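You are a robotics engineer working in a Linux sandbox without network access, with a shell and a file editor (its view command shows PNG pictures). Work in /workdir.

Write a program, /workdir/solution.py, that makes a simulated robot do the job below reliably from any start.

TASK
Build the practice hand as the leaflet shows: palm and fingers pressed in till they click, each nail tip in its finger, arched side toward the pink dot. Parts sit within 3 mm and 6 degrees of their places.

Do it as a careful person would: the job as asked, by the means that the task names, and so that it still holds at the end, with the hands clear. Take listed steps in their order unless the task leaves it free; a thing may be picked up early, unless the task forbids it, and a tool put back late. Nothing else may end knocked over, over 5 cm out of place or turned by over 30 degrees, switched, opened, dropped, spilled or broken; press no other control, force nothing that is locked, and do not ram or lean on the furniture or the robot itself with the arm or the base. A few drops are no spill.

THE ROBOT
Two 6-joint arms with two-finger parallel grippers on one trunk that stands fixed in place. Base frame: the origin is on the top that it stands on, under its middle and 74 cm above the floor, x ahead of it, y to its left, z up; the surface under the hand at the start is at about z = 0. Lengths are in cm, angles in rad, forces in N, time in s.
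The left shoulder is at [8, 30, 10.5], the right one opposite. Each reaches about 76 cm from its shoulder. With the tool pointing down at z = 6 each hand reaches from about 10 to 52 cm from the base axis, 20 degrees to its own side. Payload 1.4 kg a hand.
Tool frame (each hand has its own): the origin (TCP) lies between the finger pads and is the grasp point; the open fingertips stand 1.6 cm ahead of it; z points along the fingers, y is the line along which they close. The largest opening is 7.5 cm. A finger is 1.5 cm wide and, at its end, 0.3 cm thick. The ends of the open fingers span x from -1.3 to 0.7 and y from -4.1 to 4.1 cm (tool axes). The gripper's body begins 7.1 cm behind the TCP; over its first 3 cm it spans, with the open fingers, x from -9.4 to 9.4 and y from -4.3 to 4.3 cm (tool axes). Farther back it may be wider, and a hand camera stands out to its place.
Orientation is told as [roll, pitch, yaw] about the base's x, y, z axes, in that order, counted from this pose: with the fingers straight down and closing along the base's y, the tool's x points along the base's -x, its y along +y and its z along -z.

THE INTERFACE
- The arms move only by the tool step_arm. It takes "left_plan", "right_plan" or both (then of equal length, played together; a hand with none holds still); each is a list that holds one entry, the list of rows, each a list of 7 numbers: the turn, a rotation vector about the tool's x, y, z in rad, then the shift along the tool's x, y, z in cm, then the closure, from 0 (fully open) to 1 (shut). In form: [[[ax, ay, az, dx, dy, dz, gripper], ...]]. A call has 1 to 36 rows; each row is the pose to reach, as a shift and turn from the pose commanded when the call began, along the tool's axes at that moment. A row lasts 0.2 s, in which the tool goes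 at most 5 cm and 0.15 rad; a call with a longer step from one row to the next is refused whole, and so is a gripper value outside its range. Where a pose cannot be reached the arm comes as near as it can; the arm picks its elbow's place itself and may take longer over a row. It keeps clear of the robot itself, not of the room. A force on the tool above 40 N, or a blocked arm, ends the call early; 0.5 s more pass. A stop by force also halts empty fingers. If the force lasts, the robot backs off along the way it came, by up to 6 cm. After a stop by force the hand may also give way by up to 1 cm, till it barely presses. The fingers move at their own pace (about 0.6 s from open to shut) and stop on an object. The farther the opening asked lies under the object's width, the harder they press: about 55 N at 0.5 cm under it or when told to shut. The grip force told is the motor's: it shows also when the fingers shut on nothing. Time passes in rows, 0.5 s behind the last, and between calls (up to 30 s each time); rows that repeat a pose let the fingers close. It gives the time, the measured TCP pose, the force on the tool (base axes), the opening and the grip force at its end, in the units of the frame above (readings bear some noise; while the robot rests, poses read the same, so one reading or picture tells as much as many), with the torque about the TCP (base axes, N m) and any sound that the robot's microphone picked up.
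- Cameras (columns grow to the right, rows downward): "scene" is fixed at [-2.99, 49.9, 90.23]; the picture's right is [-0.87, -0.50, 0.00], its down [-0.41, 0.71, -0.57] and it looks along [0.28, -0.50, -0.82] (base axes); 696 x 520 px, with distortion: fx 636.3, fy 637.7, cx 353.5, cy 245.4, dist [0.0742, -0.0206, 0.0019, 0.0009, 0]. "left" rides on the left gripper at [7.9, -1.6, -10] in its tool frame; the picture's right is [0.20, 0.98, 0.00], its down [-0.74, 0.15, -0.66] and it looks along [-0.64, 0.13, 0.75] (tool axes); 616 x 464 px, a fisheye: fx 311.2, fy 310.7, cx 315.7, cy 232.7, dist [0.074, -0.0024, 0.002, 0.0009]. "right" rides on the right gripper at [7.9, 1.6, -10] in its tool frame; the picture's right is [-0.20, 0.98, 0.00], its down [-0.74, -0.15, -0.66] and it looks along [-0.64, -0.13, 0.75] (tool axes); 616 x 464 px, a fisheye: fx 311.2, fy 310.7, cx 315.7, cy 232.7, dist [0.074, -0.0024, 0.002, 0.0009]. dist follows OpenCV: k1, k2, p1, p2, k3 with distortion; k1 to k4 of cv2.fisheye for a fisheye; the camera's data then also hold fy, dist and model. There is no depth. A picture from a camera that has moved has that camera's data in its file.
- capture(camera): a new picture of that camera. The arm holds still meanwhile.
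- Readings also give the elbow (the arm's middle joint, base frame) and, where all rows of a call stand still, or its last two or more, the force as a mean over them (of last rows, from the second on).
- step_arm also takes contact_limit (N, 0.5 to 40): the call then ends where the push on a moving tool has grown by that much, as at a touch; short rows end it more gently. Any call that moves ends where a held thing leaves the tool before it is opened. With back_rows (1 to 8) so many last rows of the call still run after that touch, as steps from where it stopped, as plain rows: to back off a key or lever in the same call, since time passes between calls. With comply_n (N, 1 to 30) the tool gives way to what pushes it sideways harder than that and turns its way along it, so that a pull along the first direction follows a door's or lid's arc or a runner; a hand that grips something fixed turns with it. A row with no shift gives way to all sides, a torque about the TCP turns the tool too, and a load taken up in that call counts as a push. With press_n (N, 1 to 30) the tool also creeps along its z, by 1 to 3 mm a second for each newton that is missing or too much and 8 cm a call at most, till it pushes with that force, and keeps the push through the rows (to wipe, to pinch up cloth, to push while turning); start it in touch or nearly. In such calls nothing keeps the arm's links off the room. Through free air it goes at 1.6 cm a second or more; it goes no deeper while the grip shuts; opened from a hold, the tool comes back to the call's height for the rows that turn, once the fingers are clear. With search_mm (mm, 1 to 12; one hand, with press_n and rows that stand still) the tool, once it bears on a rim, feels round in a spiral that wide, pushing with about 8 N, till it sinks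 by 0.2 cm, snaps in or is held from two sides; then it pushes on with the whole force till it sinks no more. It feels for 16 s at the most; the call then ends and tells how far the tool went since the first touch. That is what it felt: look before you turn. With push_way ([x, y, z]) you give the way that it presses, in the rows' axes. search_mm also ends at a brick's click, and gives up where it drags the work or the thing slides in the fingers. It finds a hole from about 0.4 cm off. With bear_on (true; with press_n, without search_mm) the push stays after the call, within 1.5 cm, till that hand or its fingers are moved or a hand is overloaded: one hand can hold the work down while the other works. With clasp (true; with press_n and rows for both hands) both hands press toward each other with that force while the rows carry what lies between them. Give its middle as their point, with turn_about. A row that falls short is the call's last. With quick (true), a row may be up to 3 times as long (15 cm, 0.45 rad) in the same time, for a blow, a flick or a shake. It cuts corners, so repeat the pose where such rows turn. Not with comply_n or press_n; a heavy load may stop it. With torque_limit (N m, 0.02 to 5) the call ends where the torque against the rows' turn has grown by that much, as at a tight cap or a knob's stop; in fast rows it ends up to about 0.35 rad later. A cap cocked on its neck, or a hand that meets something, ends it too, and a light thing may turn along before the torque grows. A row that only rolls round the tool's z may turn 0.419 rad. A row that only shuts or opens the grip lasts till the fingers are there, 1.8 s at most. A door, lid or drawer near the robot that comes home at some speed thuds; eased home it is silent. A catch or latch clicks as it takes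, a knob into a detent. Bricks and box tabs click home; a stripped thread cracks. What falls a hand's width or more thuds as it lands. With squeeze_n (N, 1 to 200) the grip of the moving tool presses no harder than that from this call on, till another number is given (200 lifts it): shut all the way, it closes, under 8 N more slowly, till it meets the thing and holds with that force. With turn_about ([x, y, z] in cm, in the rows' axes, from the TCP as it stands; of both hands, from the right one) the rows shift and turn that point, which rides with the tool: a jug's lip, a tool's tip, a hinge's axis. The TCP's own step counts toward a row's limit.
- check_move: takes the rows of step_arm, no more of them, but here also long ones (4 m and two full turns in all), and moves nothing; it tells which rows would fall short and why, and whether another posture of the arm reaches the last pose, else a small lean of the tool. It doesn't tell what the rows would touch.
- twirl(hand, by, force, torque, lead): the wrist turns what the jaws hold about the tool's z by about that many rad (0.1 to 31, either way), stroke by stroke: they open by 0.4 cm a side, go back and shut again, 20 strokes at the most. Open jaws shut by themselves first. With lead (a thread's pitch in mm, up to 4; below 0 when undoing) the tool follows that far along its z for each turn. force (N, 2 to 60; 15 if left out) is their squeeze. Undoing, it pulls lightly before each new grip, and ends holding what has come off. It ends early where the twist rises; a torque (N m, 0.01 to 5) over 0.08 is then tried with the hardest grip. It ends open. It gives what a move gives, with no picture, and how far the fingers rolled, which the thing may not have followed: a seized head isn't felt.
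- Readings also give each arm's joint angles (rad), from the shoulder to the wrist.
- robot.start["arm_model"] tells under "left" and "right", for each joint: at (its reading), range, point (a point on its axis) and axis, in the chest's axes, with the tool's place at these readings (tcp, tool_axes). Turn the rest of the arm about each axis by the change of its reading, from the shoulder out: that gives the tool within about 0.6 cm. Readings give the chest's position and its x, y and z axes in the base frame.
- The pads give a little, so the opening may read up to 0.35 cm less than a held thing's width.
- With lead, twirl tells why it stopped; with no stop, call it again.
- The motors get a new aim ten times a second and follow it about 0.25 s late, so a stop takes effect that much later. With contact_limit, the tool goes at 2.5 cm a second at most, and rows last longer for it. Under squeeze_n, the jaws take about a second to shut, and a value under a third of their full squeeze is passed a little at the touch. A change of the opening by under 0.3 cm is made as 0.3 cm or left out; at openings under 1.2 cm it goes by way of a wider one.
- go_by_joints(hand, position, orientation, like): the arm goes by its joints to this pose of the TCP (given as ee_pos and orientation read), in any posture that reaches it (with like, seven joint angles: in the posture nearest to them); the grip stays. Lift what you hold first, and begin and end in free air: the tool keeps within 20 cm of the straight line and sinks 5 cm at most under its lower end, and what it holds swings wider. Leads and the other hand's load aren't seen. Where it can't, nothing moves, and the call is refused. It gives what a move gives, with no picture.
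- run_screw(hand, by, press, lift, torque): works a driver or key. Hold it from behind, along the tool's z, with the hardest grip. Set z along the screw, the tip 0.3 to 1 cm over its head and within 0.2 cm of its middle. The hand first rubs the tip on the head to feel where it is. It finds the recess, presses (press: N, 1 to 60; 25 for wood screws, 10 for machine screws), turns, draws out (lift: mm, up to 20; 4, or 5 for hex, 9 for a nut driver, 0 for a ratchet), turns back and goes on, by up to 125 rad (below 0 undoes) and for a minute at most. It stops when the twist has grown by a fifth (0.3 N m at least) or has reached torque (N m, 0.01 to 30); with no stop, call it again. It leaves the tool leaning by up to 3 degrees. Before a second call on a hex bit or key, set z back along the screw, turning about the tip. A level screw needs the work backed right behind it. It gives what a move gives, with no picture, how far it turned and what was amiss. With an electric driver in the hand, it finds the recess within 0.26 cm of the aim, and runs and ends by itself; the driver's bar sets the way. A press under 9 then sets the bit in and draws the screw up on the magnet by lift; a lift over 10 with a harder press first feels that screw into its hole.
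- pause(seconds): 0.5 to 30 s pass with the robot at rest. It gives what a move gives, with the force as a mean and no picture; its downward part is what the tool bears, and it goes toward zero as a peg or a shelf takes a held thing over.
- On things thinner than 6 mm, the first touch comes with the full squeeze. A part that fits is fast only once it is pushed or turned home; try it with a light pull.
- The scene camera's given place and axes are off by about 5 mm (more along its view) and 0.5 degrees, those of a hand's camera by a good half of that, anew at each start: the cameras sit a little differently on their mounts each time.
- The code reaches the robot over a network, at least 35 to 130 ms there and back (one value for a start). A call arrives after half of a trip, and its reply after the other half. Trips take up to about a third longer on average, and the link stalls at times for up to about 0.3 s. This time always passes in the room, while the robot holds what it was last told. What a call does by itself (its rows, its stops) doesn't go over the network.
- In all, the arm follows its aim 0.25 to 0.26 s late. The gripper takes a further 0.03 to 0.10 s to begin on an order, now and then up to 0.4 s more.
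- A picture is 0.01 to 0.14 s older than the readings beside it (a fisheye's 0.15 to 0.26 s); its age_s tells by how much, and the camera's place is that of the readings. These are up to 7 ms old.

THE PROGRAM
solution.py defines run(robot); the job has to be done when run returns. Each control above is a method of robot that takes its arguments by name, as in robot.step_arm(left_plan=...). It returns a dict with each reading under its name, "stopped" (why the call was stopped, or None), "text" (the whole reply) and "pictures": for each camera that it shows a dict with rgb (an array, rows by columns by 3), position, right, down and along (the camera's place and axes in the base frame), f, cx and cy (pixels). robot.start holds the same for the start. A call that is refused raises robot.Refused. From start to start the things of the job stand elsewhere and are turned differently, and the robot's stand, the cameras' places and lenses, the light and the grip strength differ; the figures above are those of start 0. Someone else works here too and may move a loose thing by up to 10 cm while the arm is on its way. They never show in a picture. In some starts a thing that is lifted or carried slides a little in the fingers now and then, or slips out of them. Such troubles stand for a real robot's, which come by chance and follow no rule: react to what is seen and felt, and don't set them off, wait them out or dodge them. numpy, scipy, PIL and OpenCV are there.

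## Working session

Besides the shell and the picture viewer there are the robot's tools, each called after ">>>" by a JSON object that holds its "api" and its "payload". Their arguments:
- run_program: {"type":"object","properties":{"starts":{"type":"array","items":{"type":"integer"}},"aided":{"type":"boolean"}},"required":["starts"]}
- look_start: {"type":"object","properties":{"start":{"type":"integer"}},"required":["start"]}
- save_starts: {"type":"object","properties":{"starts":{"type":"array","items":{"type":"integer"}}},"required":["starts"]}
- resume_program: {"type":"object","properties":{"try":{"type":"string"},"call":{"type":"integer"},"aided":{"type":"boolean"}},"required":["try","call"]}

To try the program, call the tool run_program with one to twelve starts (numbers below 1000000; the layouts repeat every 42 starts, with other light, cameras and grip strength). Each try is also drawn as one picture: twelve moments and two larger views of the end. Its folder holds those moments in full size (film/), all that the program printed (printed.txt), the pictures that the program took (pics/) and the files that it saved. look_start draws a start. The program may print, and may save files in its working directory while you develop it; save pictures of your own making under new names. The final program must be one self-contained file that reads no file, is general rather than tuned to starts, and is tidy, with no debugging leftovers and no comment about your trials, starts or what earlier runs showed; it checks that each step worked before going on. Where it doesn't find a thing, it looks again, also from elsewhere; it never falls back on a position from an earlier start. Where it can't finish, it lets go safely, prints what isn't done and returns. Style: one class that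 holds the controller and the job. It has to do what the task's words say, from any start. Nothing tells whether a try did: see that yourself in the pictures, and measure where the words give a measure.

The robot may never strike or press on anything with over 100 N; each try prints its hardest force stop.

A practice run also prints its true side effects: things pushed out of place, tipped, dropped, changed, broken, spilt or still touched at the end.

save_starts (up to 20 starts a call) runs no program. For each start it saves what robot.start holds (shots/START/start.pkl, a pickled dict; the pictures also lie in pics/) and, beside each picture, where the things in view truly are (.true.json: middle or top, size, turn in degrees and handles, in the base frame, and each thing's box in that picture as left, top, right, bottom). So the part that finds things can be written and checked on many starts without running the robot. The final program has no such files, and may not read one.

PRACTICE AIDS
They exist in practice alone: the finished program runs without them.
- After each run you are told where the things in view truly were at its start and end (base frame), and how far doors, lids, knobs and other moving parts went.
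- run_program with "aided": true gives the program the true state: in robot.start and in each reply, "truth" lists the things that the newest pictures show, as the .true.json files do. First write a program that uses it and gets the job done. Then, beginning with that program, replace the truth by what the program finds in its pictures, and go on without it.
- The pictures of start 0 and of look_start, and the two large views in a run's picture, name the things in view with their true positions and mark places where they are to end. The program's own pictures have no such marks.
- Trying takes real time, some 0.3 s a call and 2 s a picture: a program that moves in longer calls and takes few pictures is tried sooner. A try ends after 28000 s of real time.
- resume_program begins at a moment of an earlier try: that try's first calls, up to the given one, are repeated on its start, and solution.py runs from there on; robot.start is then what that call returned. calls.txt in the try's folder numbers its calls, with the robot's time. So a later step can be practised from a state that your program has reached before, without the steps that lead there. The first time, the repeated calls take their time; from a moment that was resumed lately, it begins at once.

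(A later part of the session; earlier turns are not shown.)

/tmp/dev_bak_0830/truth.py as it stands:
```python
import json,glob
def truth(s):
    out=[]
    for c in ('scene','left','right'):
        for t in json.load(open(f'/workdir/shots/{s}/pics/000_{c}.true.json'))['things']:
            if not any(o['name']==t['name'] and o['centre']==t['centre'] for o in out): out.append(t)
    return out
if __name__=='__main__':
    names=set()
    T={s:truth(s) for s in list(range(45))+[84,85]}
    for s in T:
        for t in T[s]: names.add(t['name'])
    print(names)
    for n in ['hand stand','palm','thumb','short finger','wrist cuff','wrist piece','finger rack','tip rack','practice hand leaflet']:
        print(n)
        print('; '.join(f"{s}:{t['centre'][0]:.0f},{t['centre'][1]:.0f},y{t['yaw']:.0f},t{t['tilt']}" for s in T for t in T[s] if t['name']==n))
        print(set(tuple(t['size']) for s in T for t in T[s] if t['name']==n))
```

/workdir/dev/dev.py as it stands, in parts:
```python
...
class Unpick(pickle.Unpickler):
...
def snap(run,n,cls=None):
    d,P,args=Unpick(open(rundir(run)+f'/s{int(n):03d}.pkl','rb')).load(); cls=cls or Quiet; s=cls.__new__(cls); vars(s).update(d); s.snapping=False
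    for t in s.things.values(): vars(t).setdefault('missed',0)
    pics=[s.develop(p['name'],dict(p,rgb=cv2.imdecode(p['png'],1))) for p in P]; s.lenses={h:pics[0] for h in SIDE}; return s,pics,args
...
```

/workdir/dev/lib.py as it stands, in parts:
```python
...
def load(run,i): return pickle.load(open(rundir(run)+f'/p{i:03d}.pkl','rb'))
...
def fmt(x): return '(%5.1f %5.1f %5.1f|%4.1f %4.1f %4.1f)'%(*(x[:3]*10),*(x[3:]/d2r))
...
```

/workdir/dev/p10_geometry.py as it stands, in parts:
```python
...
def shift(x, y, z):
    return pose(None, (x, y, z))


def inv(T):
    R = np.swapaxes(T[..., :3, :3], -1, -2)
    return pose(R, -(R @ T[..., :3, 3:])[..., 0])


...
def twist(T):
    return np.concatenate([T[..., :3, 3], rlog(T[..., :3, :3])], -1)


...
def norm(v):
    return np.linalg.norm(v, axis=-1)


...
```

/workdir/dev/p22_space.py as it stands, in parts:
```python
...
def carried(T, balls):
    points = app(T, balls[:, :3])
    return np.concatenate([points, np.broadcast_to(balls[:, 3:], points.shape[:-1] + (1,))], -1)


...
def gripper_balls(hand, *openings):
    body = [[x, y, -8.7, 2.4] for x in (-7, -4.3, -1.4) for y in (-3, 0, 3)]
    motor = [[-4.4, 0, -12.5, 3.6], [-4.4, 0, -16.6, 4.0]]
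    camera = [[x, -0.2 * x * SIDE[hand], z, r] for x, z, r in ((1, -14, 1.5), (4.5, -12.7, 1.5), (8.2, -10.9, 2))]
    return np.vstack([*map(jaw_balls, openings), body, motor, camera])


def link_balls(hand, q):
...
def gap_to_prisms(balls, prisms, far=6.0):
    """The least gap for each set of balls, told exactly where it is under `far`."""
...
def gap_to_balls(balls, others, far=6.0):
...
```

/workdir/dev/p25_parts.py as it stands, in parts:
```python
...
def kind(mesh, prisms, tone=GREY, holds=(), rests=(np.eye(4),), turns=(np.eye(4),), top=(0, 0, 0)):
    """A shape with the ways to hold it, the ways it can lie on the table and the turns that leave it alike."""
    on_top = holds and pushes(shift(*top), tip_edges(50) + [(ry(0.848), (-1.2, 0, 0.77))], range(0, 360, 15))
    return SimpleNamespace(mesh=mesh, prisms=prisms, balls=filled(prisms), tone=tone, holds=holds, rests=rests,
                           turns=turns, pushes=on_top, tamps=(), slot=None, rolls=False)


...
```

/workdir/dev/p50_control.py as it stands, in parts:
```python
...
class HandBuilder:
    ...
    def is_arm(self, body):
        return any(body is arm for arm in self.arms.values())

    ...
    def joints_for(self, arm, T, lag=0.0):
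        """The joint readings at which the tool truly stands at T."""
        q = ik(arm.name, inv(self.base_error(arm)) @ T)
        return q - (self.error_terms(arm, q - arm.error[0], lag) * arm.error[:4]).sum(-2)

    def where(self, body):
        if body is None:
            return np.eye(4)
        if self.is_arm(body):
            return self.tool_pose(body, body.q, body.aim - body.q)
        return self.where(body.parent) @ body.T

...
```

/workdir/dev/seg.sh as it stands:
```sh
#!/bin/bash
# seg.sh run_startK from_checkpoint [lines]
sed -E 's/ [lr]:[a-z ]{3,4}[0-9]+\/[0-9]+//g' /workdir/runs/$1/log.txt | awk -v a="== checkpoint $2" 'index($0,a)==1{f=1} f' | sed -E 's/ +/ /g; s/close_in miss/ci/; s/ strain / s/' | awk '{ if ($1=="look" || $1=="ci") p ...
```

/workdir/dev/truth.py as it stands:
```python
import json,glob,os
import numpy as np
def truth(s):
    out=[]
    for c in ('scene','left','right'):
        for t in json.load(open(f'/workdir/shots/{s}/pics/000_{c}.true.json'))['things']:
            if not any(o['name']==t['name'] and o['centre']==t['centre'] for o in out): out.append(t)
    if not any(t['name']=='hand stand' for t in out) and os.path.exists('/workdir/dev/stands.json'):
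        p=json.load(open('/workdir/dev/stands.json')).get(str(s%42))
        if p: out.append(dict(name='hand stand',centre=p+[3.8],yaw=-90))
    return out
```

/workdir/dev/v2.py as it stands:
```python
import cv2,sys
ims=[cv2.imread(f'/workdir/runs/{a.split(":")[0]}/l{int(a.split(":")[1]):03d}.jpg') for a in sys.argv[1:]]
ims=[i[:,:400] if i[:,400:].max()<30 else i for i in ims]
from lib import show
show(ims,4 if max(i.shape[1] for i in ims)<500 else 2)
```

View /workdir/out/a.png

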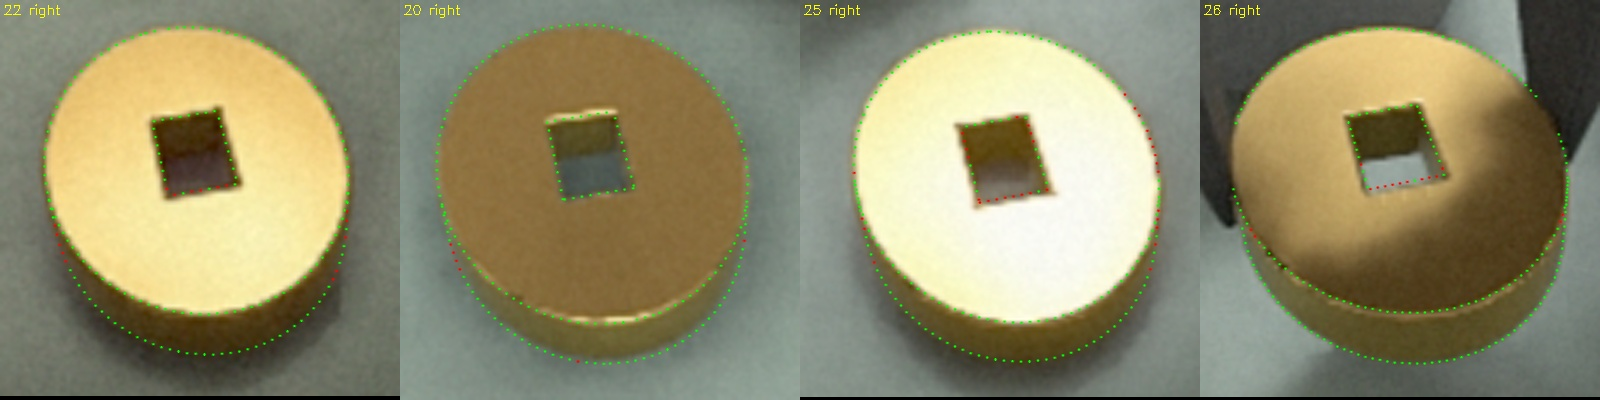

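```bash
cd /workdir/dev; cat > e1.py <<'E'
from dev import *
y=lambda T: np.arctan2(T[1,0],T[0,0])/d2r
rows=[]
for f in sorted(glob.glob('/workdir/runs/0[34]*/c_survey.pkl')):
    n=int(f.split('start')[1].split('/')[0])
    if n%42 not in (1,5,10,13,16,26,34,37): continue
    try: d=Unpick(open(f,'rb')).load()
    except Exception as e: print(f,e); continue
    L=d['things']['leaflet'].T; S=d['things']['stand'].T
    if L is None: print(n%42,n,'none'); continue
    r=inv(S)@L
    rows.append((n%42,n,'L %.0f %.0f yaw %.0f'%(L[0,3],L[1,3],y(L)),' S %.0f %.0f %.0f'%(S[0,3],S[1,3],y(S)),' rel %.0f %.0f %.0f'%(r[0,3],r[1,3],y(r))))
for r in sorted(rows): print(*r)
E
python e1.py; cat ed.py; cat p10_geometry.py | sed -n 1,242p | grep -n "^def \|^[A-Z_, ]* =" 
```

```text
1 1 L 61 -18 yaw -83  S 37 5 -91  rel 22 24 7
1 43 L 60 -17 yaw -87  S 37 5 -91  rel 21 24 4
5 5 L 62 2 yaw -47  S 28 1 -44  rel 24 24 -3
5 47 L 66 -2 yaw -46  S 28 1 -44  rel 30 24 -2
5 89 L 68 -4 yaw -45  S 28 1 -44  rel 32 24 -1
10 94 L 60 -31 yaw -94  S 36 -10 -89  rel 22 24 -5
13 13 L 57 -8 yaw -78  S 37 25 -91  rel 32 20 13
13 55 L 60 -13 yaw -73  S 37 25 -91  rel 38 23 18
13 97 L 58 -9 yaw -77  S 37 25 -91  rel 34 22 14
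13 139 L 58 -10 yaw -74  S 37 25 -91  rel 35 22 17
16 100 L 56 2 yaw -88  S 37 16 -88  rel 15 19 -0
26 110 L 61 -22 yaw -90  S 36 5 -90  rel 28 25 -0
34 118 L 60 -7 yaw -89  S 36 15 -91  rel 21 25 2
34 160 L 68 21 yaw -136  S 36 15 -91  rel -6 32 -45
37 163 L 58 -17 yaw -80  S 36 5 -90  rel 22 22 9
def sub(f,a,b,n=1):
    f='/workdir/dev/'+f; s=open(f).read(); assert s.count(a)>=1,(f,a); open(f,'w').write(s.replace(a,b) if n==0 else s.replace(a,b,n))
def cut(f,a,b,new):
    "replace from the start of a up to the start of b (None: the end)"
    f='/workdir/dev/'+f; s=open(f).read(); i=s.index(a); j=len(s) if b is None else s.index(b,i); open(f,'w').write(s[:i]+new+s[j:])
13:def turn(axis, angle):
17:    R = np.zeros(angle.shape + (3, 3))
25:def rx(angle):
29:def ry(angle):
33:def rz(angle):
37:def rexp(vector):
41:def rlog(R):
45:def pose(R=None, p=(0, 0, 0)):
46:    R = np.eye(3) if R is None else np.asarray(R)
48:    T = np.zeros(np.broadcast_shapes(R.shape[:-2], p.shape[:-1]) + (4, 4))
53:def shift(x, y, z):
57:def inv(T):
58:    R = np.swapaxes(T[..., :3, :3], -1, -2)
62:def app(T, points):
70:def twist(T):
74:def nudge(x):
78:def adjoint(T):
80:    R = T[:3, :3]
84:def norm(v):
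88:def unit(v):
93:def wrap(angle):
97:def grid(*axes):
105:SIDE = {"left": 1, "right": -1}
106:OTHER = {"left": "right", "right": "left"}
107:LOW = np.array([-2.5, -1.53, 0.55, -1.53, -1.53, -2.05])
108:HIGH = np.array([2.5, 2.05, 3.05, 1.53, 1.53, 2.05])
109:STIFFNESS = np.array([80.0, 80, 80, 10, 10, 10])  # N m / rad
110:FLANGE = np.array([[0.0, 0, 1], [0, 1, 0], [-1, 0, 0]])
111:DOWN = np.diag([-1.0, 1, -1])
112:WRIST_TO_TCP = np.array([4.4, 0, 16.63])
113:FULL_OPENING = 7.5
116:def shoulder(hand):
120:def chain(hand, q):
130:    R = R4 @ rz(q[4]) @ rx(q[5]) @ FLANGE
136:def fk(hand, q):
140:def jacobian(hand, q, point):
146:def ik(hand, T):
148:    R = T[..., :3, :3]
151:    M = rz(-yaw) @ R @ FLANGE.T
163:def margin(q):
168:def leeway(q):
175:def weight_torque(hand, q):
188:def nominal_mount(hand):
198:def project(pic, points):
216:def rays(pic, pixels):
235:def in_picture(pic, pixels, border=4):
```

```bash
cd /workdir/dev; sed -n 105,200p p10_geometry.py; grep -n "would meet" ../runs/0[34]*/log.txt | cut -c1-330 | head -20
```

```text
SIDE = {"left": 1, "right": -1}
OTHER = {"left": "right", "right": "left"}
LOW = np.array([-2.5, -1.53, 0.55, -1.53, -1.53, -2.05])
HIGH = np.array([2.5, 2.05, 3.05, 1.53, 1.53, 2.05])
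STIFFNESS = np.array([80.0, 80, 80, 10, 10, 10])  # N m / rad
FLANGE = np.array([[0.0, 0, 1], [0, 1, 0], [-1, 0, 0]])
DOWN = np.diag([-1.0, 1, -1])
WRIST_TO_TCP = np.array([4.4, 0, 16.63])
FULL_OPENING = 7.5


def shoulder(hand):
    return np.array([6, 30 * SIDE[hand], 10.5])


def chain(hand, q):
    """The tool's pose, and a point and the axis of each joint."""
    q = np.moveaxis(np.asarray(q, float), -1, 0)
    R1 = rz(q[0])
    base = shoulder(hand) + 0 * R1[..., 0]
    upper = base + 2 * R1[..., 0]
    elbow = upper + 26.4 * (R1 @ ry(q[1]))[..., 2]
    pitch = elbow + R1 @ ry(q[1] + q[2] - np.pi / 2) @ [24.5, 0, 6]
    R4 = R1 @ ry(q[1] + q[2] + q[3] - np.pi / 2)
    wrist = pitch + 7.4 * R4[..., 0]
    R = R4 @ rz(q[4]) @ rx(q[5]) @ FLANGE
    points = np.stack([base, upper, elbow, pitch, wrist, wrist], -2)
    axes = np.stack([R1[..., 2], R1[..., 1], R1[..., 1], R1[..., 1], R4[..., 2], R[..., 2]], -2)
    return pose(R, wrist + R @ WRIST_TO_TCP), points, axes


def fk(hand, q):
    return chain(hand, q)[0]


def jacobian(hand, q, point):
    """Speed of a point on the tool and the tool's spin, for each joint (6 x 6)."""
    _, points, axes = chain(hand, q)
    return np.vstack([np.cross(axes, point - points).T, axes.T])


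def ik(hand, T):
    """Joint angles for a tool pose; out of reach, the elbow lies beyond its range."""
    R = T[..., :3, :3]
    w = np.moveaxis(T[..., :3, 3] - R @ WRIST_TO_TCP - shoulder(hand), -1, 0)
    yaw = np.arctan2(w[1], w[0])
    M = rz(-yaw) @ R @ FLANGE.T
    slope = np.arctan2(-M[..., 2, 0], M[..., 0, 0])
    x, z = np.hypot(w[0], w[1]) - 2 - 7.4 * np.cos(slope), w[2] + 7.4 * np.sin(slope)
    fore = np.hypot(24.5, 6)
    c = (x * x + z * z - 26.4 ** 2 - fore ** 2) / (2 * 26.4 * fore)
    bend = np.arccos(np.clip(c, -1, 1))
    q2 = np.arctan2(x, z) - np.arctan2(fore * np.sin(bend), 26.4 + fore * np.cos(bend))
    q3 = bend + np.arctan2(6, 24.5)
    return np.stack([yaw, q2, q3, wrap(slope + np.pi / 2 - q2 - q3),
                     np.arcsin(np.clip(M[..., 1, 0], -1, 1)), np.arctan2(-M[..., 1, 2], M[..., 1, 1])], -1)


def margin(q):
    """How far the joints stay from their ends (rad)."""
    return np.minimum(q - LOW, HIGH - q).min(-1)


def leeway(q):
    """About how far the tool may be turned before a joint meets its end; a wrist bent far aside has little."""
    ends = np.minimum(q - LOW, HIGH - q)
    ends[..., [3, 5]] *= np.cos(q[..., 4:5])
    return ends.min(-1)


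def weight_torque(hand, q):
    """Rough torque of the arm's own weight on each joint (N m)."""
    T, p, axes = chain(hand, q)
    z = T[..., :3, 2]
    links = [((p[..., 1, :] + p[..., 2, :]) / 2, 1.3), ((p[..., 2, :] + p[..., 3, :]) / 2, 0.9),
             (p[..., 4, :], 0.45), (p[..., 4, :] + 3 * z, 0.35), (p[..., 4, :] + 9 * z, 0.6)]
    torque = 0
    for last, (centre, mass) in enumerate(links, 1):
        moment = np.cross(centre[..., None, :] - p, [0, 0, -0.0981 * mass])
        torque = torque + (moment * axes).sum(-1) * (np.arange(6) <= last)
    return torque


def nominal_mount(hand):
    """A hand camera's pose in its tool frame."""
    s = SIDE[hand]
    axes = [[0.2034 * s, 0.9791, 0], [-0.738, 0.1533 * s, -0.6572], [-0.6435, 0.1337 * s, 0.7537]]
    return pose(rexp(rlog(np.transpose(axes))), [7.9, -1.62 * s, -10])


# ---------------------------------------------------------------- cameras


def project(pic, points):
    """Pixels of points that are given in the camera's frame."""
    d, (x, y, z) = pic["dist"], np.moveaxis(np.asarray(points, float), -1, 0)
../runs/032_start5/log.txt:82:      ! 254 step_arm None {'left hand out of reach, approached as far as the arm can': "row 4 (row 4: the arm would meet the robot's body; short by 0.6 cm and 0.0 rad)"}
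../runs/032_start5/log.txt:114:      ! 324 step_arm None {'left hand out of reach, approached as far as the arm can': "row 4 (row 4: the arm would meet the robot's body; short by 0.9 cm and 0.0 rad)"}
../runs/033_start14/log.txt:219:      ! 477 step_arm None {'right hand out of reach, approached as far as the arm can': "row 22 (row 22: the arm would meet the robot's body; short by 0.4 cm and 0.0 rad)"}
../runs/033_start14/log.txt:222:      ! 480 step_arm None {'right hand out of reach, approached as far as the arm can': "row 7 (row 7: the arm would meet the robot's body; short by 0.5 cm and 0.0 rad)"}
../runs/033_start14/log.txt:225:      ! 483 step_arm None {'right hand out of reach, approached as far as the arm can': "row 6 (row 6: the arm would meet the robot's body; short by 0.5 cm and 0.0 rad)"}
../runs/033_start14/log.txt:228:      ! 486 step_arm None {'right hand out of reach, approached as far as the arm can': "row 5 (row 5: the arm would meet the robot's body; short by 0.6 cm and 0.017 rad)"}
../runs/033_start14/log.txt:231:      ! 489 step_arm None {'right hand out of reach, approached as far as the arm can': "row 5 (row 5: the arm would meet the robot's body; short by 0.4 cm and 0.0 rad)"}
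../runs/033_start14/log.txt:234:      ! 492 step_arm None {'right hand out of reach, approached as far as the arm can': "row 5 (row 5: the arm would meet the robot's body; short by 0.4 cm and 0.0 rad)"}
../runs/033_start14/log.txt:237:      ! 495 step_arm None {'right hand out of reach, approached as far as the arm can': "row 4 (row 4: the arm would meet the robot's body; short by 0.4 cm and 0.0 rad)"}
../runs/033_start36/log.txt:53:      ! 135 step_arm None {'right hand out of reach, approached as far as the arm can': "row 15 (row 15: the arm would meet the robot's body; short by 0.4 cm and 0.0 rad)"}
../runs/033_start36/log.txt:55:      ! 138 step_arm None {'right hand out of reach, approached as far as the arm can': "row 16 (row 16: the arm would meet the robot's body; short by 0.6 cm and 0.0 rad)"}
../runs/033_start36/log.txt:57:      ! 141 step_arm None {'right hand out of reach, approached as far as the arm can': "row 16 (row 16: the arm would meet the robot's body; short by 0.6 cm and 0.0 rad)"}
../runs/033_start36/log.txt:59:      ! 144 step_arm None {'right hand out of reach, approached as far as the arm can': "row 16 (row 16: the arm would meet the robot's body; short by 0.6 cm and 0.0 rad)"}
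../runs/034_start86/log.txt:71:      ! 176 step_arm None {'left hand out of reach, approached as far as the arm can': "row 2 (row 2: the arm would meet the robot's body; short by 0.5 cm and 0.017 rad)"}
../runs/034_start86/log.txt:73:      ! 179 step_arm None {'left hand out of reach, approached as far as the arm can': "row 2 (row 2: the arm would meet the robot's body; short by 0.4 cm and 0.017 rad)"}
../runs/034_start86/log.txt:75:      ! 182 step_arm None {'left hand out of reach, approached as far as the arm can': "row 15 (row 15: the arm would meet the robot's body; short by 0.6 cm and 0.0 rad)"}
../runs/034_start86/log.txt:77:      ! 185 step_arm None {'left hand out of reach, approached as far as the arm can': "row 15 (row 15: the arm would meet the robot's body; short by 0.6 cm and 0.0 rad)"}
../runs/034_start86/log.txt:81:      ! 191 step_arm None {'right hand out of reach, approached as far as the arm can': "row 35 (row 35: the arm would meet the robot's body; short by 0.5 cm and 0.017 rad)"}
../runs/034_start86/log.txt:86:      ! 200 step_arm None {'left hand out of reach, approached as far as the arm can': "row 1 (row 1: the arm would meet the robot's body; short by 0.4 cm and 0.0 rad)"}
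../runs/034_start86/log.txt:88:      ! 203 step_arm None {'left hand out of reach, approached as far as the arm can': "row 1 (row 1: the arm would meet the robot's body; short by 0.6 cm and 0.017 rad)"}
```

```bash
cd /workdir/dev; W=220 ./seg.sh 040_start164 red 70
```

```text
== checkpoint red nail: call 568 t=1150
 TRUE red nail 0,1,1/0/0 stand [26.0, 0.0] -90.0
pick purple nail left 1.6 tool z [ 0.643 0. -0.766] y [0. 1. 0.]
 look 113 tip ra q0.82 try0 s3; ci 2.2 [ 0.622 1.549 -1.128]; ! 575 step_arm None {'left hand out of reach, approached as far as the arm can': 'row 16 (row 16: the arm would meet the other arm; short by 0.5 cm and 0.0 ra
 ci 0 [ -1.37 -0.223 -11.419]; ! 578 step_arm None {'left hand out of reach, approached as far as the arm can': 'row 16 (row 16: the arm would meet the other arm; short by 0.5 cm and 0.0 rad)'}
 ci 0 [ 1.013 -1.146 -11.169]; ! 581 step_arm None {'left hand out of reach, approached as far as the arm can': 'row 16 (row 16: the arm would meet the other arm; short by 0.6 cm and 0.0 rad)'}
 ci 0 [ -0.088 -0.533 -11.856]; ! 584 step_arm None {'left hand out of reach, approached as far as the arm can': 'row 16 (row 16: the arm would meet the other arm; short by 0.5 cm and 0.0 rad)'}
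 ci 0 [ -0.163 -0.206 -11.543];purple nail: the jaws don't get to the purple nail
pick purple nail left 3.1 tool z [ 0.643 0. -0.766] y [0. 1. 0.]
 look 114 tip ra q0.83 try0 s2; ci 2.2 [-0.402 0.982 -0.324]; ! 593 step_arm None {'left hand out of reach, approached as far as the arm can': "row 2 (row 2: the arm would meet the robot's body; short by 0.6 cm and 0.017
 ci 0 [ -1.745 -0.673 -21.044]; ! 596 step_arm None {'left hand out of reach, approached as far as the arm can': 'row 16 (row 16: the arm would meet the other arm; short by 0.3 cm and 0.0 rad)'}
 ci 0 [ 1.116 -0.325 -10.304]; ! 599 step_arm None {'left hand out of reach, approached as far as the arm can': 'row 16 (row 16: the arm would meet the other arm; short by 0.4 cm and 0.0 rad)'}
 ci 0 [ -1.394 0.179 -10.822]; ! 602 step_arm None {'left hand out of reach, approached as far as the arm can': 'row 16 (row 16: the arm would meet the other arm; short by 0.4 cm and 0.0 rad)'}
 ci 0 [ 1.914 -0.066 -10.223];purple nail: the jaws don't get to the purple nail
pick purple nail left 4.6 tool z [ 0.707 0. -0.707] y [0. 1. 0.]
 look 115 tip ra q0.82 try0 s1; ci 2.2 [ 0.027 1.606 -0.629]; ! 611 step_arm None {'left hand out of reach, approached as far as the arm can': 'row 17 (row 17: the arm would meet the other arm; short by 0.6 cm and 0.0 ra
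 ci 0 [-0.662 -1.227 -9.944]; ! 614 step_arm None {'left hand out of reach, approached as far as the arm can': 'row 17 (row 17: the arm would meet the other arm; short by 0.5 cm and 0.0 rad)'}
 ci 0 [ 0.227 0.112 -7.679]; ! 617 step_arm None {'left hand out of reach, approached as far as the arm can': 'row 17 (row 17: the arm would meet the other arm; short by 0.4 cm and 0.0 rad)'}
 ci 0 [-0.412 -0.234 -7.538]; ! 620 step_arm None {'left hand out of reach, approached as far as the arm can': 'row 17 (row 17: the arm would meet the other arm; short by 0.4 cm and 0.0 rad)'}
 ci 0 [-0.285 -0.185 -7.877];purple nail: the jaws don't get to the purple nail
pick purple nail left 6.0 tool z [ 0.707 0. -0.707] y [0. 1. 0.]
 look 116 tip ra q0.82 try0 s2; ci 2.2 [-1.164 1.44 -1.168]; ! 629 step_arm None {'left hand out of reach, approached as far as the arm can': "row 2 (row 2: the arm would meet the robot's body; short by 0.5 cm and 0.017 
 ci 0 [ -3.578 0.327 -21.493]; ! 632 step_arm None {'left hand out of reach, approached as far as the arm can': 'row 18 (row 18: the arm would meet the other arm; short by 0.6 cm and 0.0 rad)'}
 ci 0 [ 2.4 -0.867 -5.372]; ! 635 step_arm None {'left hand out of reach, approached as far as the arm can': 'row 18 (row 18: the arm would meet the other arm; short by 0.6 cm and 0.0 rad)'}
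 ci 0 [ 1.364 -0.646 -5.679]; ! 638 step_arm None {'left hand out of reach, approached as far as the arm can': 'row 17 (row 17: the arm would meet the other arm; short by 0.4 cm and 0.0 rad)'}
 ci 0 [ 0.353 -0.437 -7.116];purple nail: the jaws don't get to the purple nail
pick purple nail left 7.5 tool z [ 0.707 0. -0.707] y [0. 1. 0.]
 look 117 tip ra q0.82 try0 s1; ci 2.2 [-0.539 0.748 -0.825]; ! 647 step_arm None {'left hand out of reach, approached as far as the arm can': 'row 17 (row 17: the arm would meet the other arm; short by 0.5 cm and 0.0 ra
 ci 0 [-0.662 -0.584 -8.206]; ! 650 step_arm None {'left hand out of reach, approached as far as the arm can': 'row 17 (row 17: the arm would meet the other arm; short by 0.4 cm and 0.0 rad)'}
 ci 0 [ 0.273 -0.544 -7.024]; ! 653 step_arm None {'left hand out of reach, approached as far as the arm can': 'row 17 (row 17: the arm would meet the other arm; short by 0.4 cm and 0.0 rad)'}
 ci 0 [ 0.01 -0.225 -6.903]; ! 656 step_arm None {'left hand out of reach, approached as far as the arm can': 'row 17 (row 17: the arm would meet the other arm; short by 0.4 cm and 0.0 rad)'}
 ci 0 [ 0.703 0.602 -6.152];purple nail: the jaws don't get to the purple nail
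pick purple nail left 8.9 tool z [ 0.707 0. -0.707] y [0. 1. 0.]
 look 118 tip ra q0.82 try0 s1; ci 2.2 [-0.404 1.191 -1.144]; ! 665 step_arm None {'left hand out of reach, approached as far as the arm can': "row 1 (row 1: the arm would meet the robot's body; short by 0.3 cm and 0.0 r
 ci 0 [ -2.005 -0.085 -22.047]; ! 668 step_arm None {'left hand out of reach, approached as far as the arm can': 'row 17 (row 17: the arm would meet the other arm; short by 0.4 cm and 0.0 rad)'}
 ci 0 [ 0.428 -1.107 -6.956]; ! 671 step_arm None {'left hand out of reach, approached as far as the arm can': 'row 17 (row 17: the arm would meet the other arm; short by 0.3 cm and 0.0 rad)'}
 ci 0 [ 0.723 0.261 -5.754]; ! 674 step_arm None {'left hand out of reach, approached as far as the arm can': 'row 17 (row 17: the arm would meet the other arm; short by 0.4 cm and 0.0 rad)'}
 ci 0 [ 0.406 -0.344 -6.004];purple nail: the jaws don't get to the purple nail
pick purple nail left 10.4 tool z [ 0.707 0. -0.707] y [0. 1. 0.]
 look 119 tip ra q0.83 try0 s1; ci 2.2 [-0.236 1.392 -1.103]; ! 683 step_arm None {'left hand out of reach, approached as far as the arm can': 'row 17 (row 17: the arm would meet the other arm; short by 0.5 cm and 0.0 ra
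 ci 0 [-0.533 -0.854 -8.403]; ! 686 step_arm None {'left hand out of reach, approached as far as the arm can': 'row 17 (row 17: the arm would meet the other arm; short by 0.5 cm and 0.0 rad)'}
 ci 0 [ 0.511 0.004 -7.034]; ! 689 step_arm None {'left hand out of reach, approached as far as the arm can': 'row 17 (row 17: the arm would meet the other arm; short by 0.4 cm and 0.0 rad)'}
 ci 0 [-0.443 -0.789 -7.573]; ! 692 step_arm None {'left hand out of reach, approached as far as the arm can': 'row 17 (row 17: the arm would meet the other arm; short by 0.4 cm and 0.0 rad)'}
 ci 0 [ 0.614 0.727 -6.472];purple nail: the jaws don't get to the purple nail
pick purple nail right 11.1 tool z [ 0. -0.174 -0.985] y [-1. 0. 0.]
 look 120 tip ra q0.75 try0 s3; ci 2.2 [-0.321 -0.13 -0.591]; ci 0 [-0.038 0.447 -0.212]; grasp width 0.94 1.0
 look 121 purple q0.55 try8 s1;held inf 7.8
 ! 711 step_arm stopped in row 15 (right hand): the held thing left the tool; the commanded pose is now the measured one {'heard': 'thud, thud, thud', 'stopped in row 15 (right hand)': 'the held thing left the tool; the 
purple nail: the purple nail slipped out of the right hand
 search 122 
 search 123 purpl-1.7/53,1.7/53
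 search 124 
 search 125 
 search 126 
 search 127 
 search 128 
 search 129 
 search 130 purpl-1.9/56,1.9/56
 search 131 
 search 132 
 search 133 
 search 134 purpl+2.2/71,2.1/69
 search 135 purpl+2.3/76,2.3/76
 look 136 purple q0.76 try0 s0;shove right 12.5 [-6.182 6.915 0. ] (-77.5 -1.0 10.6|-0.2 12.5 0.0)
 look 137 purple q0.03 try8 s0;purple nail: the purple nail isn't where it was
 search 138 
 search 139 purpl-1.4/44,1.3/40
 search 140 
 search 141 purpl-1.5/49,1.5/49
 search 142 
```

```bash
cd /workdir/dev; cat > e1.py <<'E'
from dev import *
s,p,a=snap('040_start164',113)
L,R=s.arms['left'],s.arms['right']; part=s.things['purple nail']
print('right q',R.q,'rack',s.where(s.things['tip rack'])[:3,3], 'nail',s.where(part)[:3,3])
for zt in ([0.643,0,-0.766],[0.707,0,-0.707]):
  hold=[h for h in part.kind.holds if norm(h.T[:3,2]-zt)<0.01 and h.T[1,1]>0.9][0]
  for back in (0,0.6,1.1):
    q=s.joints_for(L,s.where(part)@hold.T@shift(0,0,-back))
    read=carried(fk('left',q),gripper_balls('left',hold.opening)); B=link_balls('right',R.q)
    g=norm(read[:,None,:3]-B[:,:3])-read[:,3:]-B[:,3]; i,j=np.unravel_index(g.argmin(),g.shape)
    print(back,'gap',g.min(0)[:4],i,len(read),read[i],B[j],'keepout',gap_to_prisms(read,KEEP_OUT), 'links',gap_to_balls(link_balls('left',q),B,50))
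E
python e1.py
```

```text
right q [-0.499 -0.502  1.607  0.997  0.     0.001] rack [ 13.069 -16.548  -0.002] nail [ 12.424 -23.323   0.414]
0 gap [0.714 0.388 1.715 4.778] 60 82 [  9.199 -24.957  16.263   1.25 ] [  5.526 -29.741  15.129   4.5  ] keepout 0.21130646929008806 links 5
0.6 gap [1.117 0.82  1.918 4.711] 60 82 [  9.253 -24.567  16.706   1.25 ] [  5.526 -29.741  15.129   4.5  ] keepout 0.35374483844602156 links 5
1.1 gap [1.454 1.198 2.115 4.68 ] 60 82 [  9.298 -24.241  17.076   1.25 ] [  5.526 -29.741  15.129   4.5  ] keepout 0.4550969610332505 links 6
0 gap [1.174 1.248 2.587 5.367] 40 82 [ 10.241 -24.471  10.279   0.475] [  7.756 -30.957  10.5     5.3  ] keepout 0.20960630706094752 links 6
0.6 gap [1.574 1.713 2.852 5.379] 32 82 [ 10.441 -24.256   9.851   0.375] [  7.756 -30.957  10.5     5.3  ] keepout 0.34794592816928904 links 7
1.1 gap [1.902 2.114 3.095 5.411] 32 82 [ 10.49  -23.898  10.189   0.375] [  7.756 -30.957  10.5     5.3  ] keepout 0.4480530190483023 links 7
```

```bash
cd /workdir/dev; cat yw.py; python yw.py 040 | cut -c1-200 | head -60
```

```text
import re,glob,sys
for f in sorted(glob.glob(f'/workdir/runs/{sys.argv[1]}_*/log.txt')):
    out=[];d=r=p=None;w=0
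    for l in open(f):
        g=lambda: re.findall(r'-?\d+\.\d',l.split('(')[-1])[5]
        if l.startswith('   down'): d=g()
        if l.startswith('   peck'): p=g()
        if l.startswith('   wriggle'): w+=1
        if l.startswith('   released'): r=g()
        if l.startswith('== checkpoint') and d: out.append(f"{l.split()[2][:3]} {'w'*(w>0)}{p}/{d}/{r}"); w=0
    print(f.split('start')[1].split('/')[0],' | '.join(out[2:]))
139 pal 0.0/0.1/0.5 | ind -0.1/-0.4/0.3 | mid -0.2/-0.3/0.8 | rin -0.0/0.1/0.6 | thu 0.3/0.4/1.6 | sho 0.1/-0.1/0.1 | red -0.5/-0.4/1.6 | pur 0.3/0.3/0.3 | yel -0.0/0.2/1.4 | tea -0.2/1.6/2.1 | blu -1
149 pal -0.0/-0.1/-0.1 | ind -0.2/-0.4/1.1 | mid -0.3/-0.4/-0.9 | rin -0.0/-0.3/-2.9 | thu -0.1/0.3/1.2 | sho w-0.6/-4.4/-5.7 | red 0.1/0.5/2.1 | pur 0.1/0.5/-1.0 | yel 0.4/0.4/-0.1 | tea 0.4/0.8/2.0 
156 pal w-0.1/2.9/0.1 | ind -0.2/-0.2/-0.8 | mid 0.2/0.3/0.5 | rin 0.1/-0.1/0.1 | thu 0.2/0.4/0.5 | sho 0.1/0.3/0.4 | red -0.0/-0.6/1.2 | pur 0.1/0.4/1.4 | yel 0.1/0.1/0.6 | tea -0.1/0.4/1.5 | blu 0.6
157 pal -0.2/-0.1/-0.3 | ind -0.1/-0.1/2.0 | mid w0.2/2.7/0.7 | rin w-1.2/1.8/-5.8 | thu 0.3/0.2/0.5 | sho w-0.4/-0.2/-0.6 | red -0.4/0.2/-0.6 | pur -0.1/0.0/-2.4 | yel 0.1/1.0/1.0 | tea 0.8/1.1/1.3 |
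160 pal -0.0/-0.3/-0.3 | ind -0.1/-0.3/2.0 | mid w-0.2/2.3/1.2 | rin w-0.8/-4.0/-2.6
163 pal 0.0/-0.2/-0.2 | ind -0.2/0.0/-2.0 | mid -5.8/-6.3/3.6 | rin 0.3/0.1/-6.1 | thu 0.1/0.0/-0.1 | sho 0.5/0.9/1.0 | red -1.3/-1.3/1.8 | pur 0.3/0.2/0.4 | yel -0.2/0.2/0.7 | tea 1.3/1.3/1.3 | blu 0
164 pal -0.0/-0.3/-0.3 | ind 0.3/0.4/0.3 | mid -0.0/-0.0/0.5 | rin 0.7/0.5/-0.5 | thu -0.1/-0.3/1.8 | sho 0.2/-0.2/-1.1 | red -0.2/-0.3/1.9
166 pal -0.1/-0.5/-0.3 | ind 0.0/-0.1/-0.4 | mid -0.1/0.1/-0.8 | rin -0.1/0.1/-0.9 | thu w-0.0/2.7/-0.2 | sho 0.2/-0.1/0.1 | red 0.0/0.2/2.0 | pur -0.6/-0.7/-0.4 | yel 0.1/0.3/0.8 | tea -0.6/-0.5/1.3 
```

```bash
cd /workdir/dev; for r in 033 034 035 037 038 040; do for f in ../runs/${r}_*/log.txt; do echo -n "$(basename $(dirname $f)) "; grep -h " TRUE" $f | awk '$2~/palm|index|middle|ring|thumb|short/{for(i=3;i<=NF;i++) if($i~/\//){n=split($i,a,"/"); printf "%s:%s/%s ", substr($2,1,3),a[2],a[3]}}'; echo; done; done | awk 'NF>1' | cut -c1-120; W=250 ./seg.sh 040_start160 middle 22;  W=250 ./seg.sh 040_start149 thumb 30
```

```text
037_start105 pal:1/ ind:0/ mid:2/ rin:0/ thu:0/ sho:1/ 
037_start109 pal:0/ ind:0/ mid:0/ rin:0/ thu:0/ sho:0/ 
037_start112 pal:0/ ind:-1/ mid:0/ rin:0/ thu:2/ sho:-1/ 
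037_start118 pal:0/ ind:1/ mid:0/ rin:0/ thu:1/ sho:0/ 
037_start125 pal:0/ ind:1/ mid:0/ rin:0/ thu:1/ sho:0/ 
037_start86 pal:0/ ind:-1/ mid:0/ rin:0/ thu:0/ sho:0/ 
037_start87 pal:1/ ind:0/ mid:1/ rin:0/ thu:-1/ sho:0/ 
037_start89 pal:0/ ind:2/ mid:-2/ rin:-4/ thu:-1/ sho:0/ 
037_start92 pal:0/ ind:-1/ mid:-1/ rin:-1/ thu:1/ sho:0/ 
037_start93 pal:-1/ ind:-1/ mid:-1/ rin:-1/ thu:0/ sho:-1/ 
038_start106 pal:0/0 ind:-1/0 mid:-1/0 rin:0/0 thu:0/0 sho:0/0 
038_start107 pal:0/0 ind:1/0 mid:0/0 rin:1/0 thu:0/0 sho:4/0 
038_start108 pal:0/0 ind:0/0 mid:-1/0 rin:0/0 thu:1/0 sho:0/0 
038_start110 pal:0/0 ind:0/0 mid:0/0 rin:0/0 thu:1/0 sho:0/0 
038_start113 pal:0/0 ind:2/0 mid:0/0 rin:0/0 thu:2/0 sho:0/0 
038_start97 pal:0/0 ind:-1/0 mid:0/0 rin:0/0 thu:0/0 sho:0/0 
040_start139 pal:1/0 ind:1/0 mid:1/0 rin:0/0 thu:2/0 sho:0/0 
040_start149 pal:0/0 ind:2/0 mid:0/0 rin:-1/0 thu:1/0 sho:4/0 
040_start156 pal:0/0 ind:-2/0 mid:0/0 rin:0/0 thu:0/0 sho:0/0 
040_start157 pal:0/0 ind:2/0 mid:0/0 rin:1/0 thu:0/0 sho:4/0 
040_start160 pal:0/0 ind:2/0 mid:1/0 rin:5/0 
040_start163 pal:0/0 ind:-2/0 mid:3/0 rin:-1/0 thu:0/0 sho:0/0 
040_start164 pal:0/0 ind:-1/0 mid:0/0 rin:0/0 thu:-1/0 sho:-1/0 
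040_start166 pal:0/0 ind:-1/0 mid:-1/0 rin:-1/0 thu:0/0 sho:0/0 
== checkpoint middle finger: call 400 t=800
 TRUE middle finger 0,0,0/1/0 stand [36.0, 15.0] -90.0
pick ring finger right 2.2 tool z [-0.707 0. -0.707] y [-0. -1. 0.]
 look 95 finger q0.82 try0 s3; ci 2.2 [-0.157 0.506 -1.964]; ci 0 [3.303 0.302 2.824]; ci 0 [-1.572 -0.731 -1.765]; ci 0 [-1.235 -0.811 0.52 ]; grasp width 1.69 1.8
 look 96 ring f q0.69 try0 s9;held 2.8 False
 look 97 ring f q0.78 try0 s13; look 98 ring f q0.76 try0 s20; peck 0 miss ( -0.0 -0.0 -3.9|-0.2 -0.8 0.1) off ( -0.7 -0.6 -0.1|-0.2 -0.3 -0.5)
 look 99 ring f q0.75 try0 s6; peck 1 miss ( 0.0 -0.1 4.8| 0.2 0.9 -0.2) off ( 0.1 0.0 -1.3| 0.2 0.5 -0.8)
 wriggle 1 ( 0.2 -0.6 -1.2| 0.1 0.3 1.9)
 wriggle -1 ( 0.1 -1.3 -10.9|-0.3 -0.1 -3.3)
 look 100 ring f q0.71 try0 s17; down ( 0.1 0.1 1.4| 0.2 0.3 -4.0)
 square ( -0.0 -0.3 1.7| 0.3 0.1 -2.2)
 press 10 c 0.62 [-0.699 0.338 1.036] []
 press 15 c 0.62 [ 0.595 -0.743 0.547] []
 press 19 c 0.62 [-0.495 0.252 0.726] []
 ! 442 step_arm None {'heard': 'snap'}
 press 23 c 0.62 [-0.607 0.784 -0.033] ['snap']
 look 101 ring f q0.76 try0 s21; released ( 0.2 0.1 0.3| 0.3 0.1 -2.6) ['snap']
== checkpoint ring finger: call 447 t=883
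 TRUE ring finger -0,0,1/5/0 stand [36.0, 15.0] -90.0
 search 102 thumb-1.6/54,1.6/54 short+1.5/49,1.5/46
 search 103 thumb-1.9/57,1.9/54 short+1.8/56,1.8/50
 search 104 thumb-2.0/64,2.0/59 short+2.2/71,1.9/58
== checkpoint thumb: call 424 t=764
 TRUE thumb 1,0,0/1/0 stand [36.0, 15.0] -90.0
 search 90 short+2.4/73,2.3/73
 look 91 short q0.72 try0 s0; roll [-2, -38, -32, -20, -27, -33, -23]
shove right 3.1 [-6.103 -3.75 0. ] (-27.6 0.7 52.5| 1.0 42.9 -0.1)
 look 92 short q0.79 try0 s2; roll [-15, -21, -13, -10, -13, -19, 0]
 ci 2.2 [-1.637 -0.069 -2.039]; ci 0 [0.763 1.036 0.214]; search 93 short+2.3/74,2.3/74
 look 94 short q0.75 try0 s0; roll [-21, -15, -16, -18, -20, -14, 0]
pick short finger left 6.1 tool z [0.259 0.966 0. ] y [ 0.966 -0.259 0. ]
 look 95 short q0.72 try0 s4; roll [-26, -27, -20, -18, -27, -31, -6]
 ci 2.2 [-1.099 0.105 -0.525]; ci 0 [-0.024 -1.36 -0.401]; grasp width 1.68 1.8
 look 96 short q0.72 try0 s2; roll [-34, -28, -48]
held inf 5.1
 look 97 short q0.66 try3 s0; look 98 short q0.70 try0 s2; ci 2.2 [-0.849 0.429 -0.528]; ci 0 [-0.712 0.148 0.765]; grasp width 1.7 1.8
 look 99 short q0.76 try0 s4;held 1.7 False
 look 100 short q0.75 try0 s26; look 101 short q0.71 try0 s25; peck 0 miss ( 1.3 2.1 -3.8|-0.3 -0.2 -0.0) off ( 0.5 0.6 0.4|-0.4 -0.5 -0.3)
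 look 102 short q0.72 try0 s13; peck 1 miss ( 0.0 0.1 5.4| 0.3 0.3 -0.1) off ( 0.1 0.3 -1.1| 0.6 0.1 -0.6)
 wriggle 1 ( 0.3 0.3 -1.1| 0.6 -0.4 2.0)
 wriggle -1 ( 0.1 -0.2 -7.0| 0.3 -0.4 -3.0)
 look 103 short q0.71 try0 s13; down ( 0.0 0.3 1.5|-0.1 0.2 -4.4)
 square ( 0.9 1.7 2.8| 0.1 -0.5 -2.8)
 press 10 c 0.59 [-0.215 0.24 1.767] []
 ! 501 step_arm None {'heard': 'snap'}
 press 15 c 0.59 [-1.307 0.923 -1.105] ['snap']
 look 104 short q0.71 try2n s7; released ( 0.1 0.1 0.3| 0.2 -0.1 -5.7) ['snap']
== checkpoint short finger: call 506 t=952
 TRUE short finger -0,-1,0/4/0 stand [36.1, 15.0] -89.0
 look 105 tip ra q0.83 try0 s3; look 106 red na q0.70 try0 s1;pick red nail left 3.8 tool z [ 0. 0.342 -0.94 ] y [-1. 0. 0.]
 look 107 tip ra q0.84 try0 s4; ci 2.2 [ 0.898 -1.243 -1.377]; ci 0 [ 0.011 0.379 -0.379]; grasp width 0.95 1.0
 look 108 red na q0.74 try0 s0;held 0.7 False
```

```bash
cd /workdir/dev; cat > e1.py <<'E'
from dev import *
def tr(run,name,ns):
    T0=None
    for n in ns:
        try: s,p,a=snap(run,n)
        except Exception as e: continue
        t=s.things[name]
        if not s.is_arm(t.parent): print(n,'on',getattr(t.parent,'name',None), fmt(twist(inv(RACKED[name][1])@t.T)) if name in RACKED else ''); T0=None; continue
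        if T0 is None or t.parent.name!=h: T0=t.T; h=t.parent.name
        print(n,h,fmt(twist(inv(T0)@t.T)),'sd %.1f'%(np.sqrt(s.spread[t.slot,t.slot][5,5])/d2r))
tr('040_start160','ring finger',range(95,102)); tr('040_start149','short finger',range(95,105)); tr('040_start163','middle finger',range(50,80))
E
python e1.py;  python v2.py 040_start160:97 040_start160:98 040_start149:100 040_start149:101
```

```text
95 on finger rack (  0.2   0.0   0.0|-0.3 -0.1  0.8)
96 right (  0.0   0.0   0.0| 0.0  0.0  0.0) sd 3.1
97 right ( -0.5  -0.1   3.5| 0.1  0.2 -5.8) sd 0.6
98 right ( -0.4  -0.0   3.5| 0.1 -0.1 -6.8) sd 0.5
99 right ( -1.0   0.1   3.3| 0.1  0.4 -7.5) sd 0.5
100 right ( -0.9   0.1   3.4| 0.1  0.1 -7.9) sd 0.5
101 on palm (-31.0   0.0  65.5| 0.0  0.0  0.0)
95 on None 
96 left (  0.0   0.0   0.0| 0.0  0.0  0.0) sd 3.1
97 left ( -0.3  -1.3  -1.4| 0.3 -0.0  1.7) sd 1.1
98 left ( -0.4  -1.3  -1.4| 0.2  0.0  1.5) sd 0.8
99 right (  0.0   0.0   0.0| 0.0  0.0  0.0) sd 3.1
100 right (  0.8   0.4   1.1| 1.1 -0.2 -5.2) sd 0.6
101 right (  1.1   0.3   1.3| 1.0 -0.3 -5.4) sd 0.5
102 right (  1.0   0.3   1.2| 0.9 -0.6 -5.9) sd 0.5
103 right (  1.1   0.5   1.1| 1.1 -0.9 -6.4) sd 0.6
104 on palm 
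50 on finger rack (  0.0   0.0   0.0| 0.0  0.0  0.0)
51 on finger rack (  0.0   0.0   0.0| 0.0  0.0  0.0)
52 on finger rack (  0.0   0.0   0.0| 0.0  0.0  0.0)
53 on finger rack (  0.0   0.0   0.0| 0.0  0.0  0.0)
54 on finger rack (  0.0   0.0   0.0| 0.0  0.0  0.0)
55 on finger rack (  0.0   0.0   0.0| 0.0  0.0  0.0)
56 on finger rack (  0.0  -0.1  -0.1|-0.8 -0.3  0.4)
57 on finger rack (  0.1  -0.1  -0.1|-1.2 -0.3  0.4)
58 on finger rack ( -0.0   0.0  -0.1|-0.8 -0.0  0.4)
59 on finger rack ( -0.0   0.0  -0.1|-0.8 -0.0  0.4)
60 on finger rack ( -0.0   0.1  -0.1|-0.8 -0.0  0.4)
61 on finger rack ( -0.0   0.1  -0.1|-0.8 -0.0  0.4)
62 on finger rack ( -0.0   0.1  -0.1|-0.8 -0.0  0.4)
63 on finger rack ( -0.0   0.1  -0.1|-0.8 -0.0  0.4)
64 on finger rack ( -0.0   0.1  -0.1|-0.8 -0.0  0.4)
65 right (  0.0   0.0   0.0| 0.0  0.0  0.0) sd 3.1
66 right (  0.9   0.3   0.3| 0.1 -2.4 -0.7) sd 0.7
67 right (  0.1   0.3   0.0| 0.1 -0.4 -0.2) sd 0.6
68 right (  0.0   0.1   0.1| 0.0 -0.4 -0.3) sd 0.5
69 right (  0.3  -0.1   0.2| 0.3 -0.5 -6.1) sd 0.7
70 on palm (-95.0   0.0  62.0| 0.0  0.0  0.0)
71 on palm (-95.0   0.0  62.0| 0.0  0.0  0.0)
72 on palm (-95.0   0.0  62.0| 0.0  0.0  0.0)
73 on palm (-95.0   0.0  62.0| 0.0  0.0  0.0)
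74 on palm (-95.0  -0.4  62.1| 0.5 -0.2 -0.2)
75 on palm (-95.0  -0.8  62.1|-0.2 -0.0  2.1)
76 on palm (-95.0  -0.9  62.1|-0.3 -0.0  2.5)
77 on palm (-95.0  -1.0  62.2|-0.5 -0.0  2.7)
78 on palm (-95.0  -1.1  62.2|-0.5  0.0  2.9)
79 on palm (-95.0  -1.1  62.2|-0.5  0.0  2.9)
```

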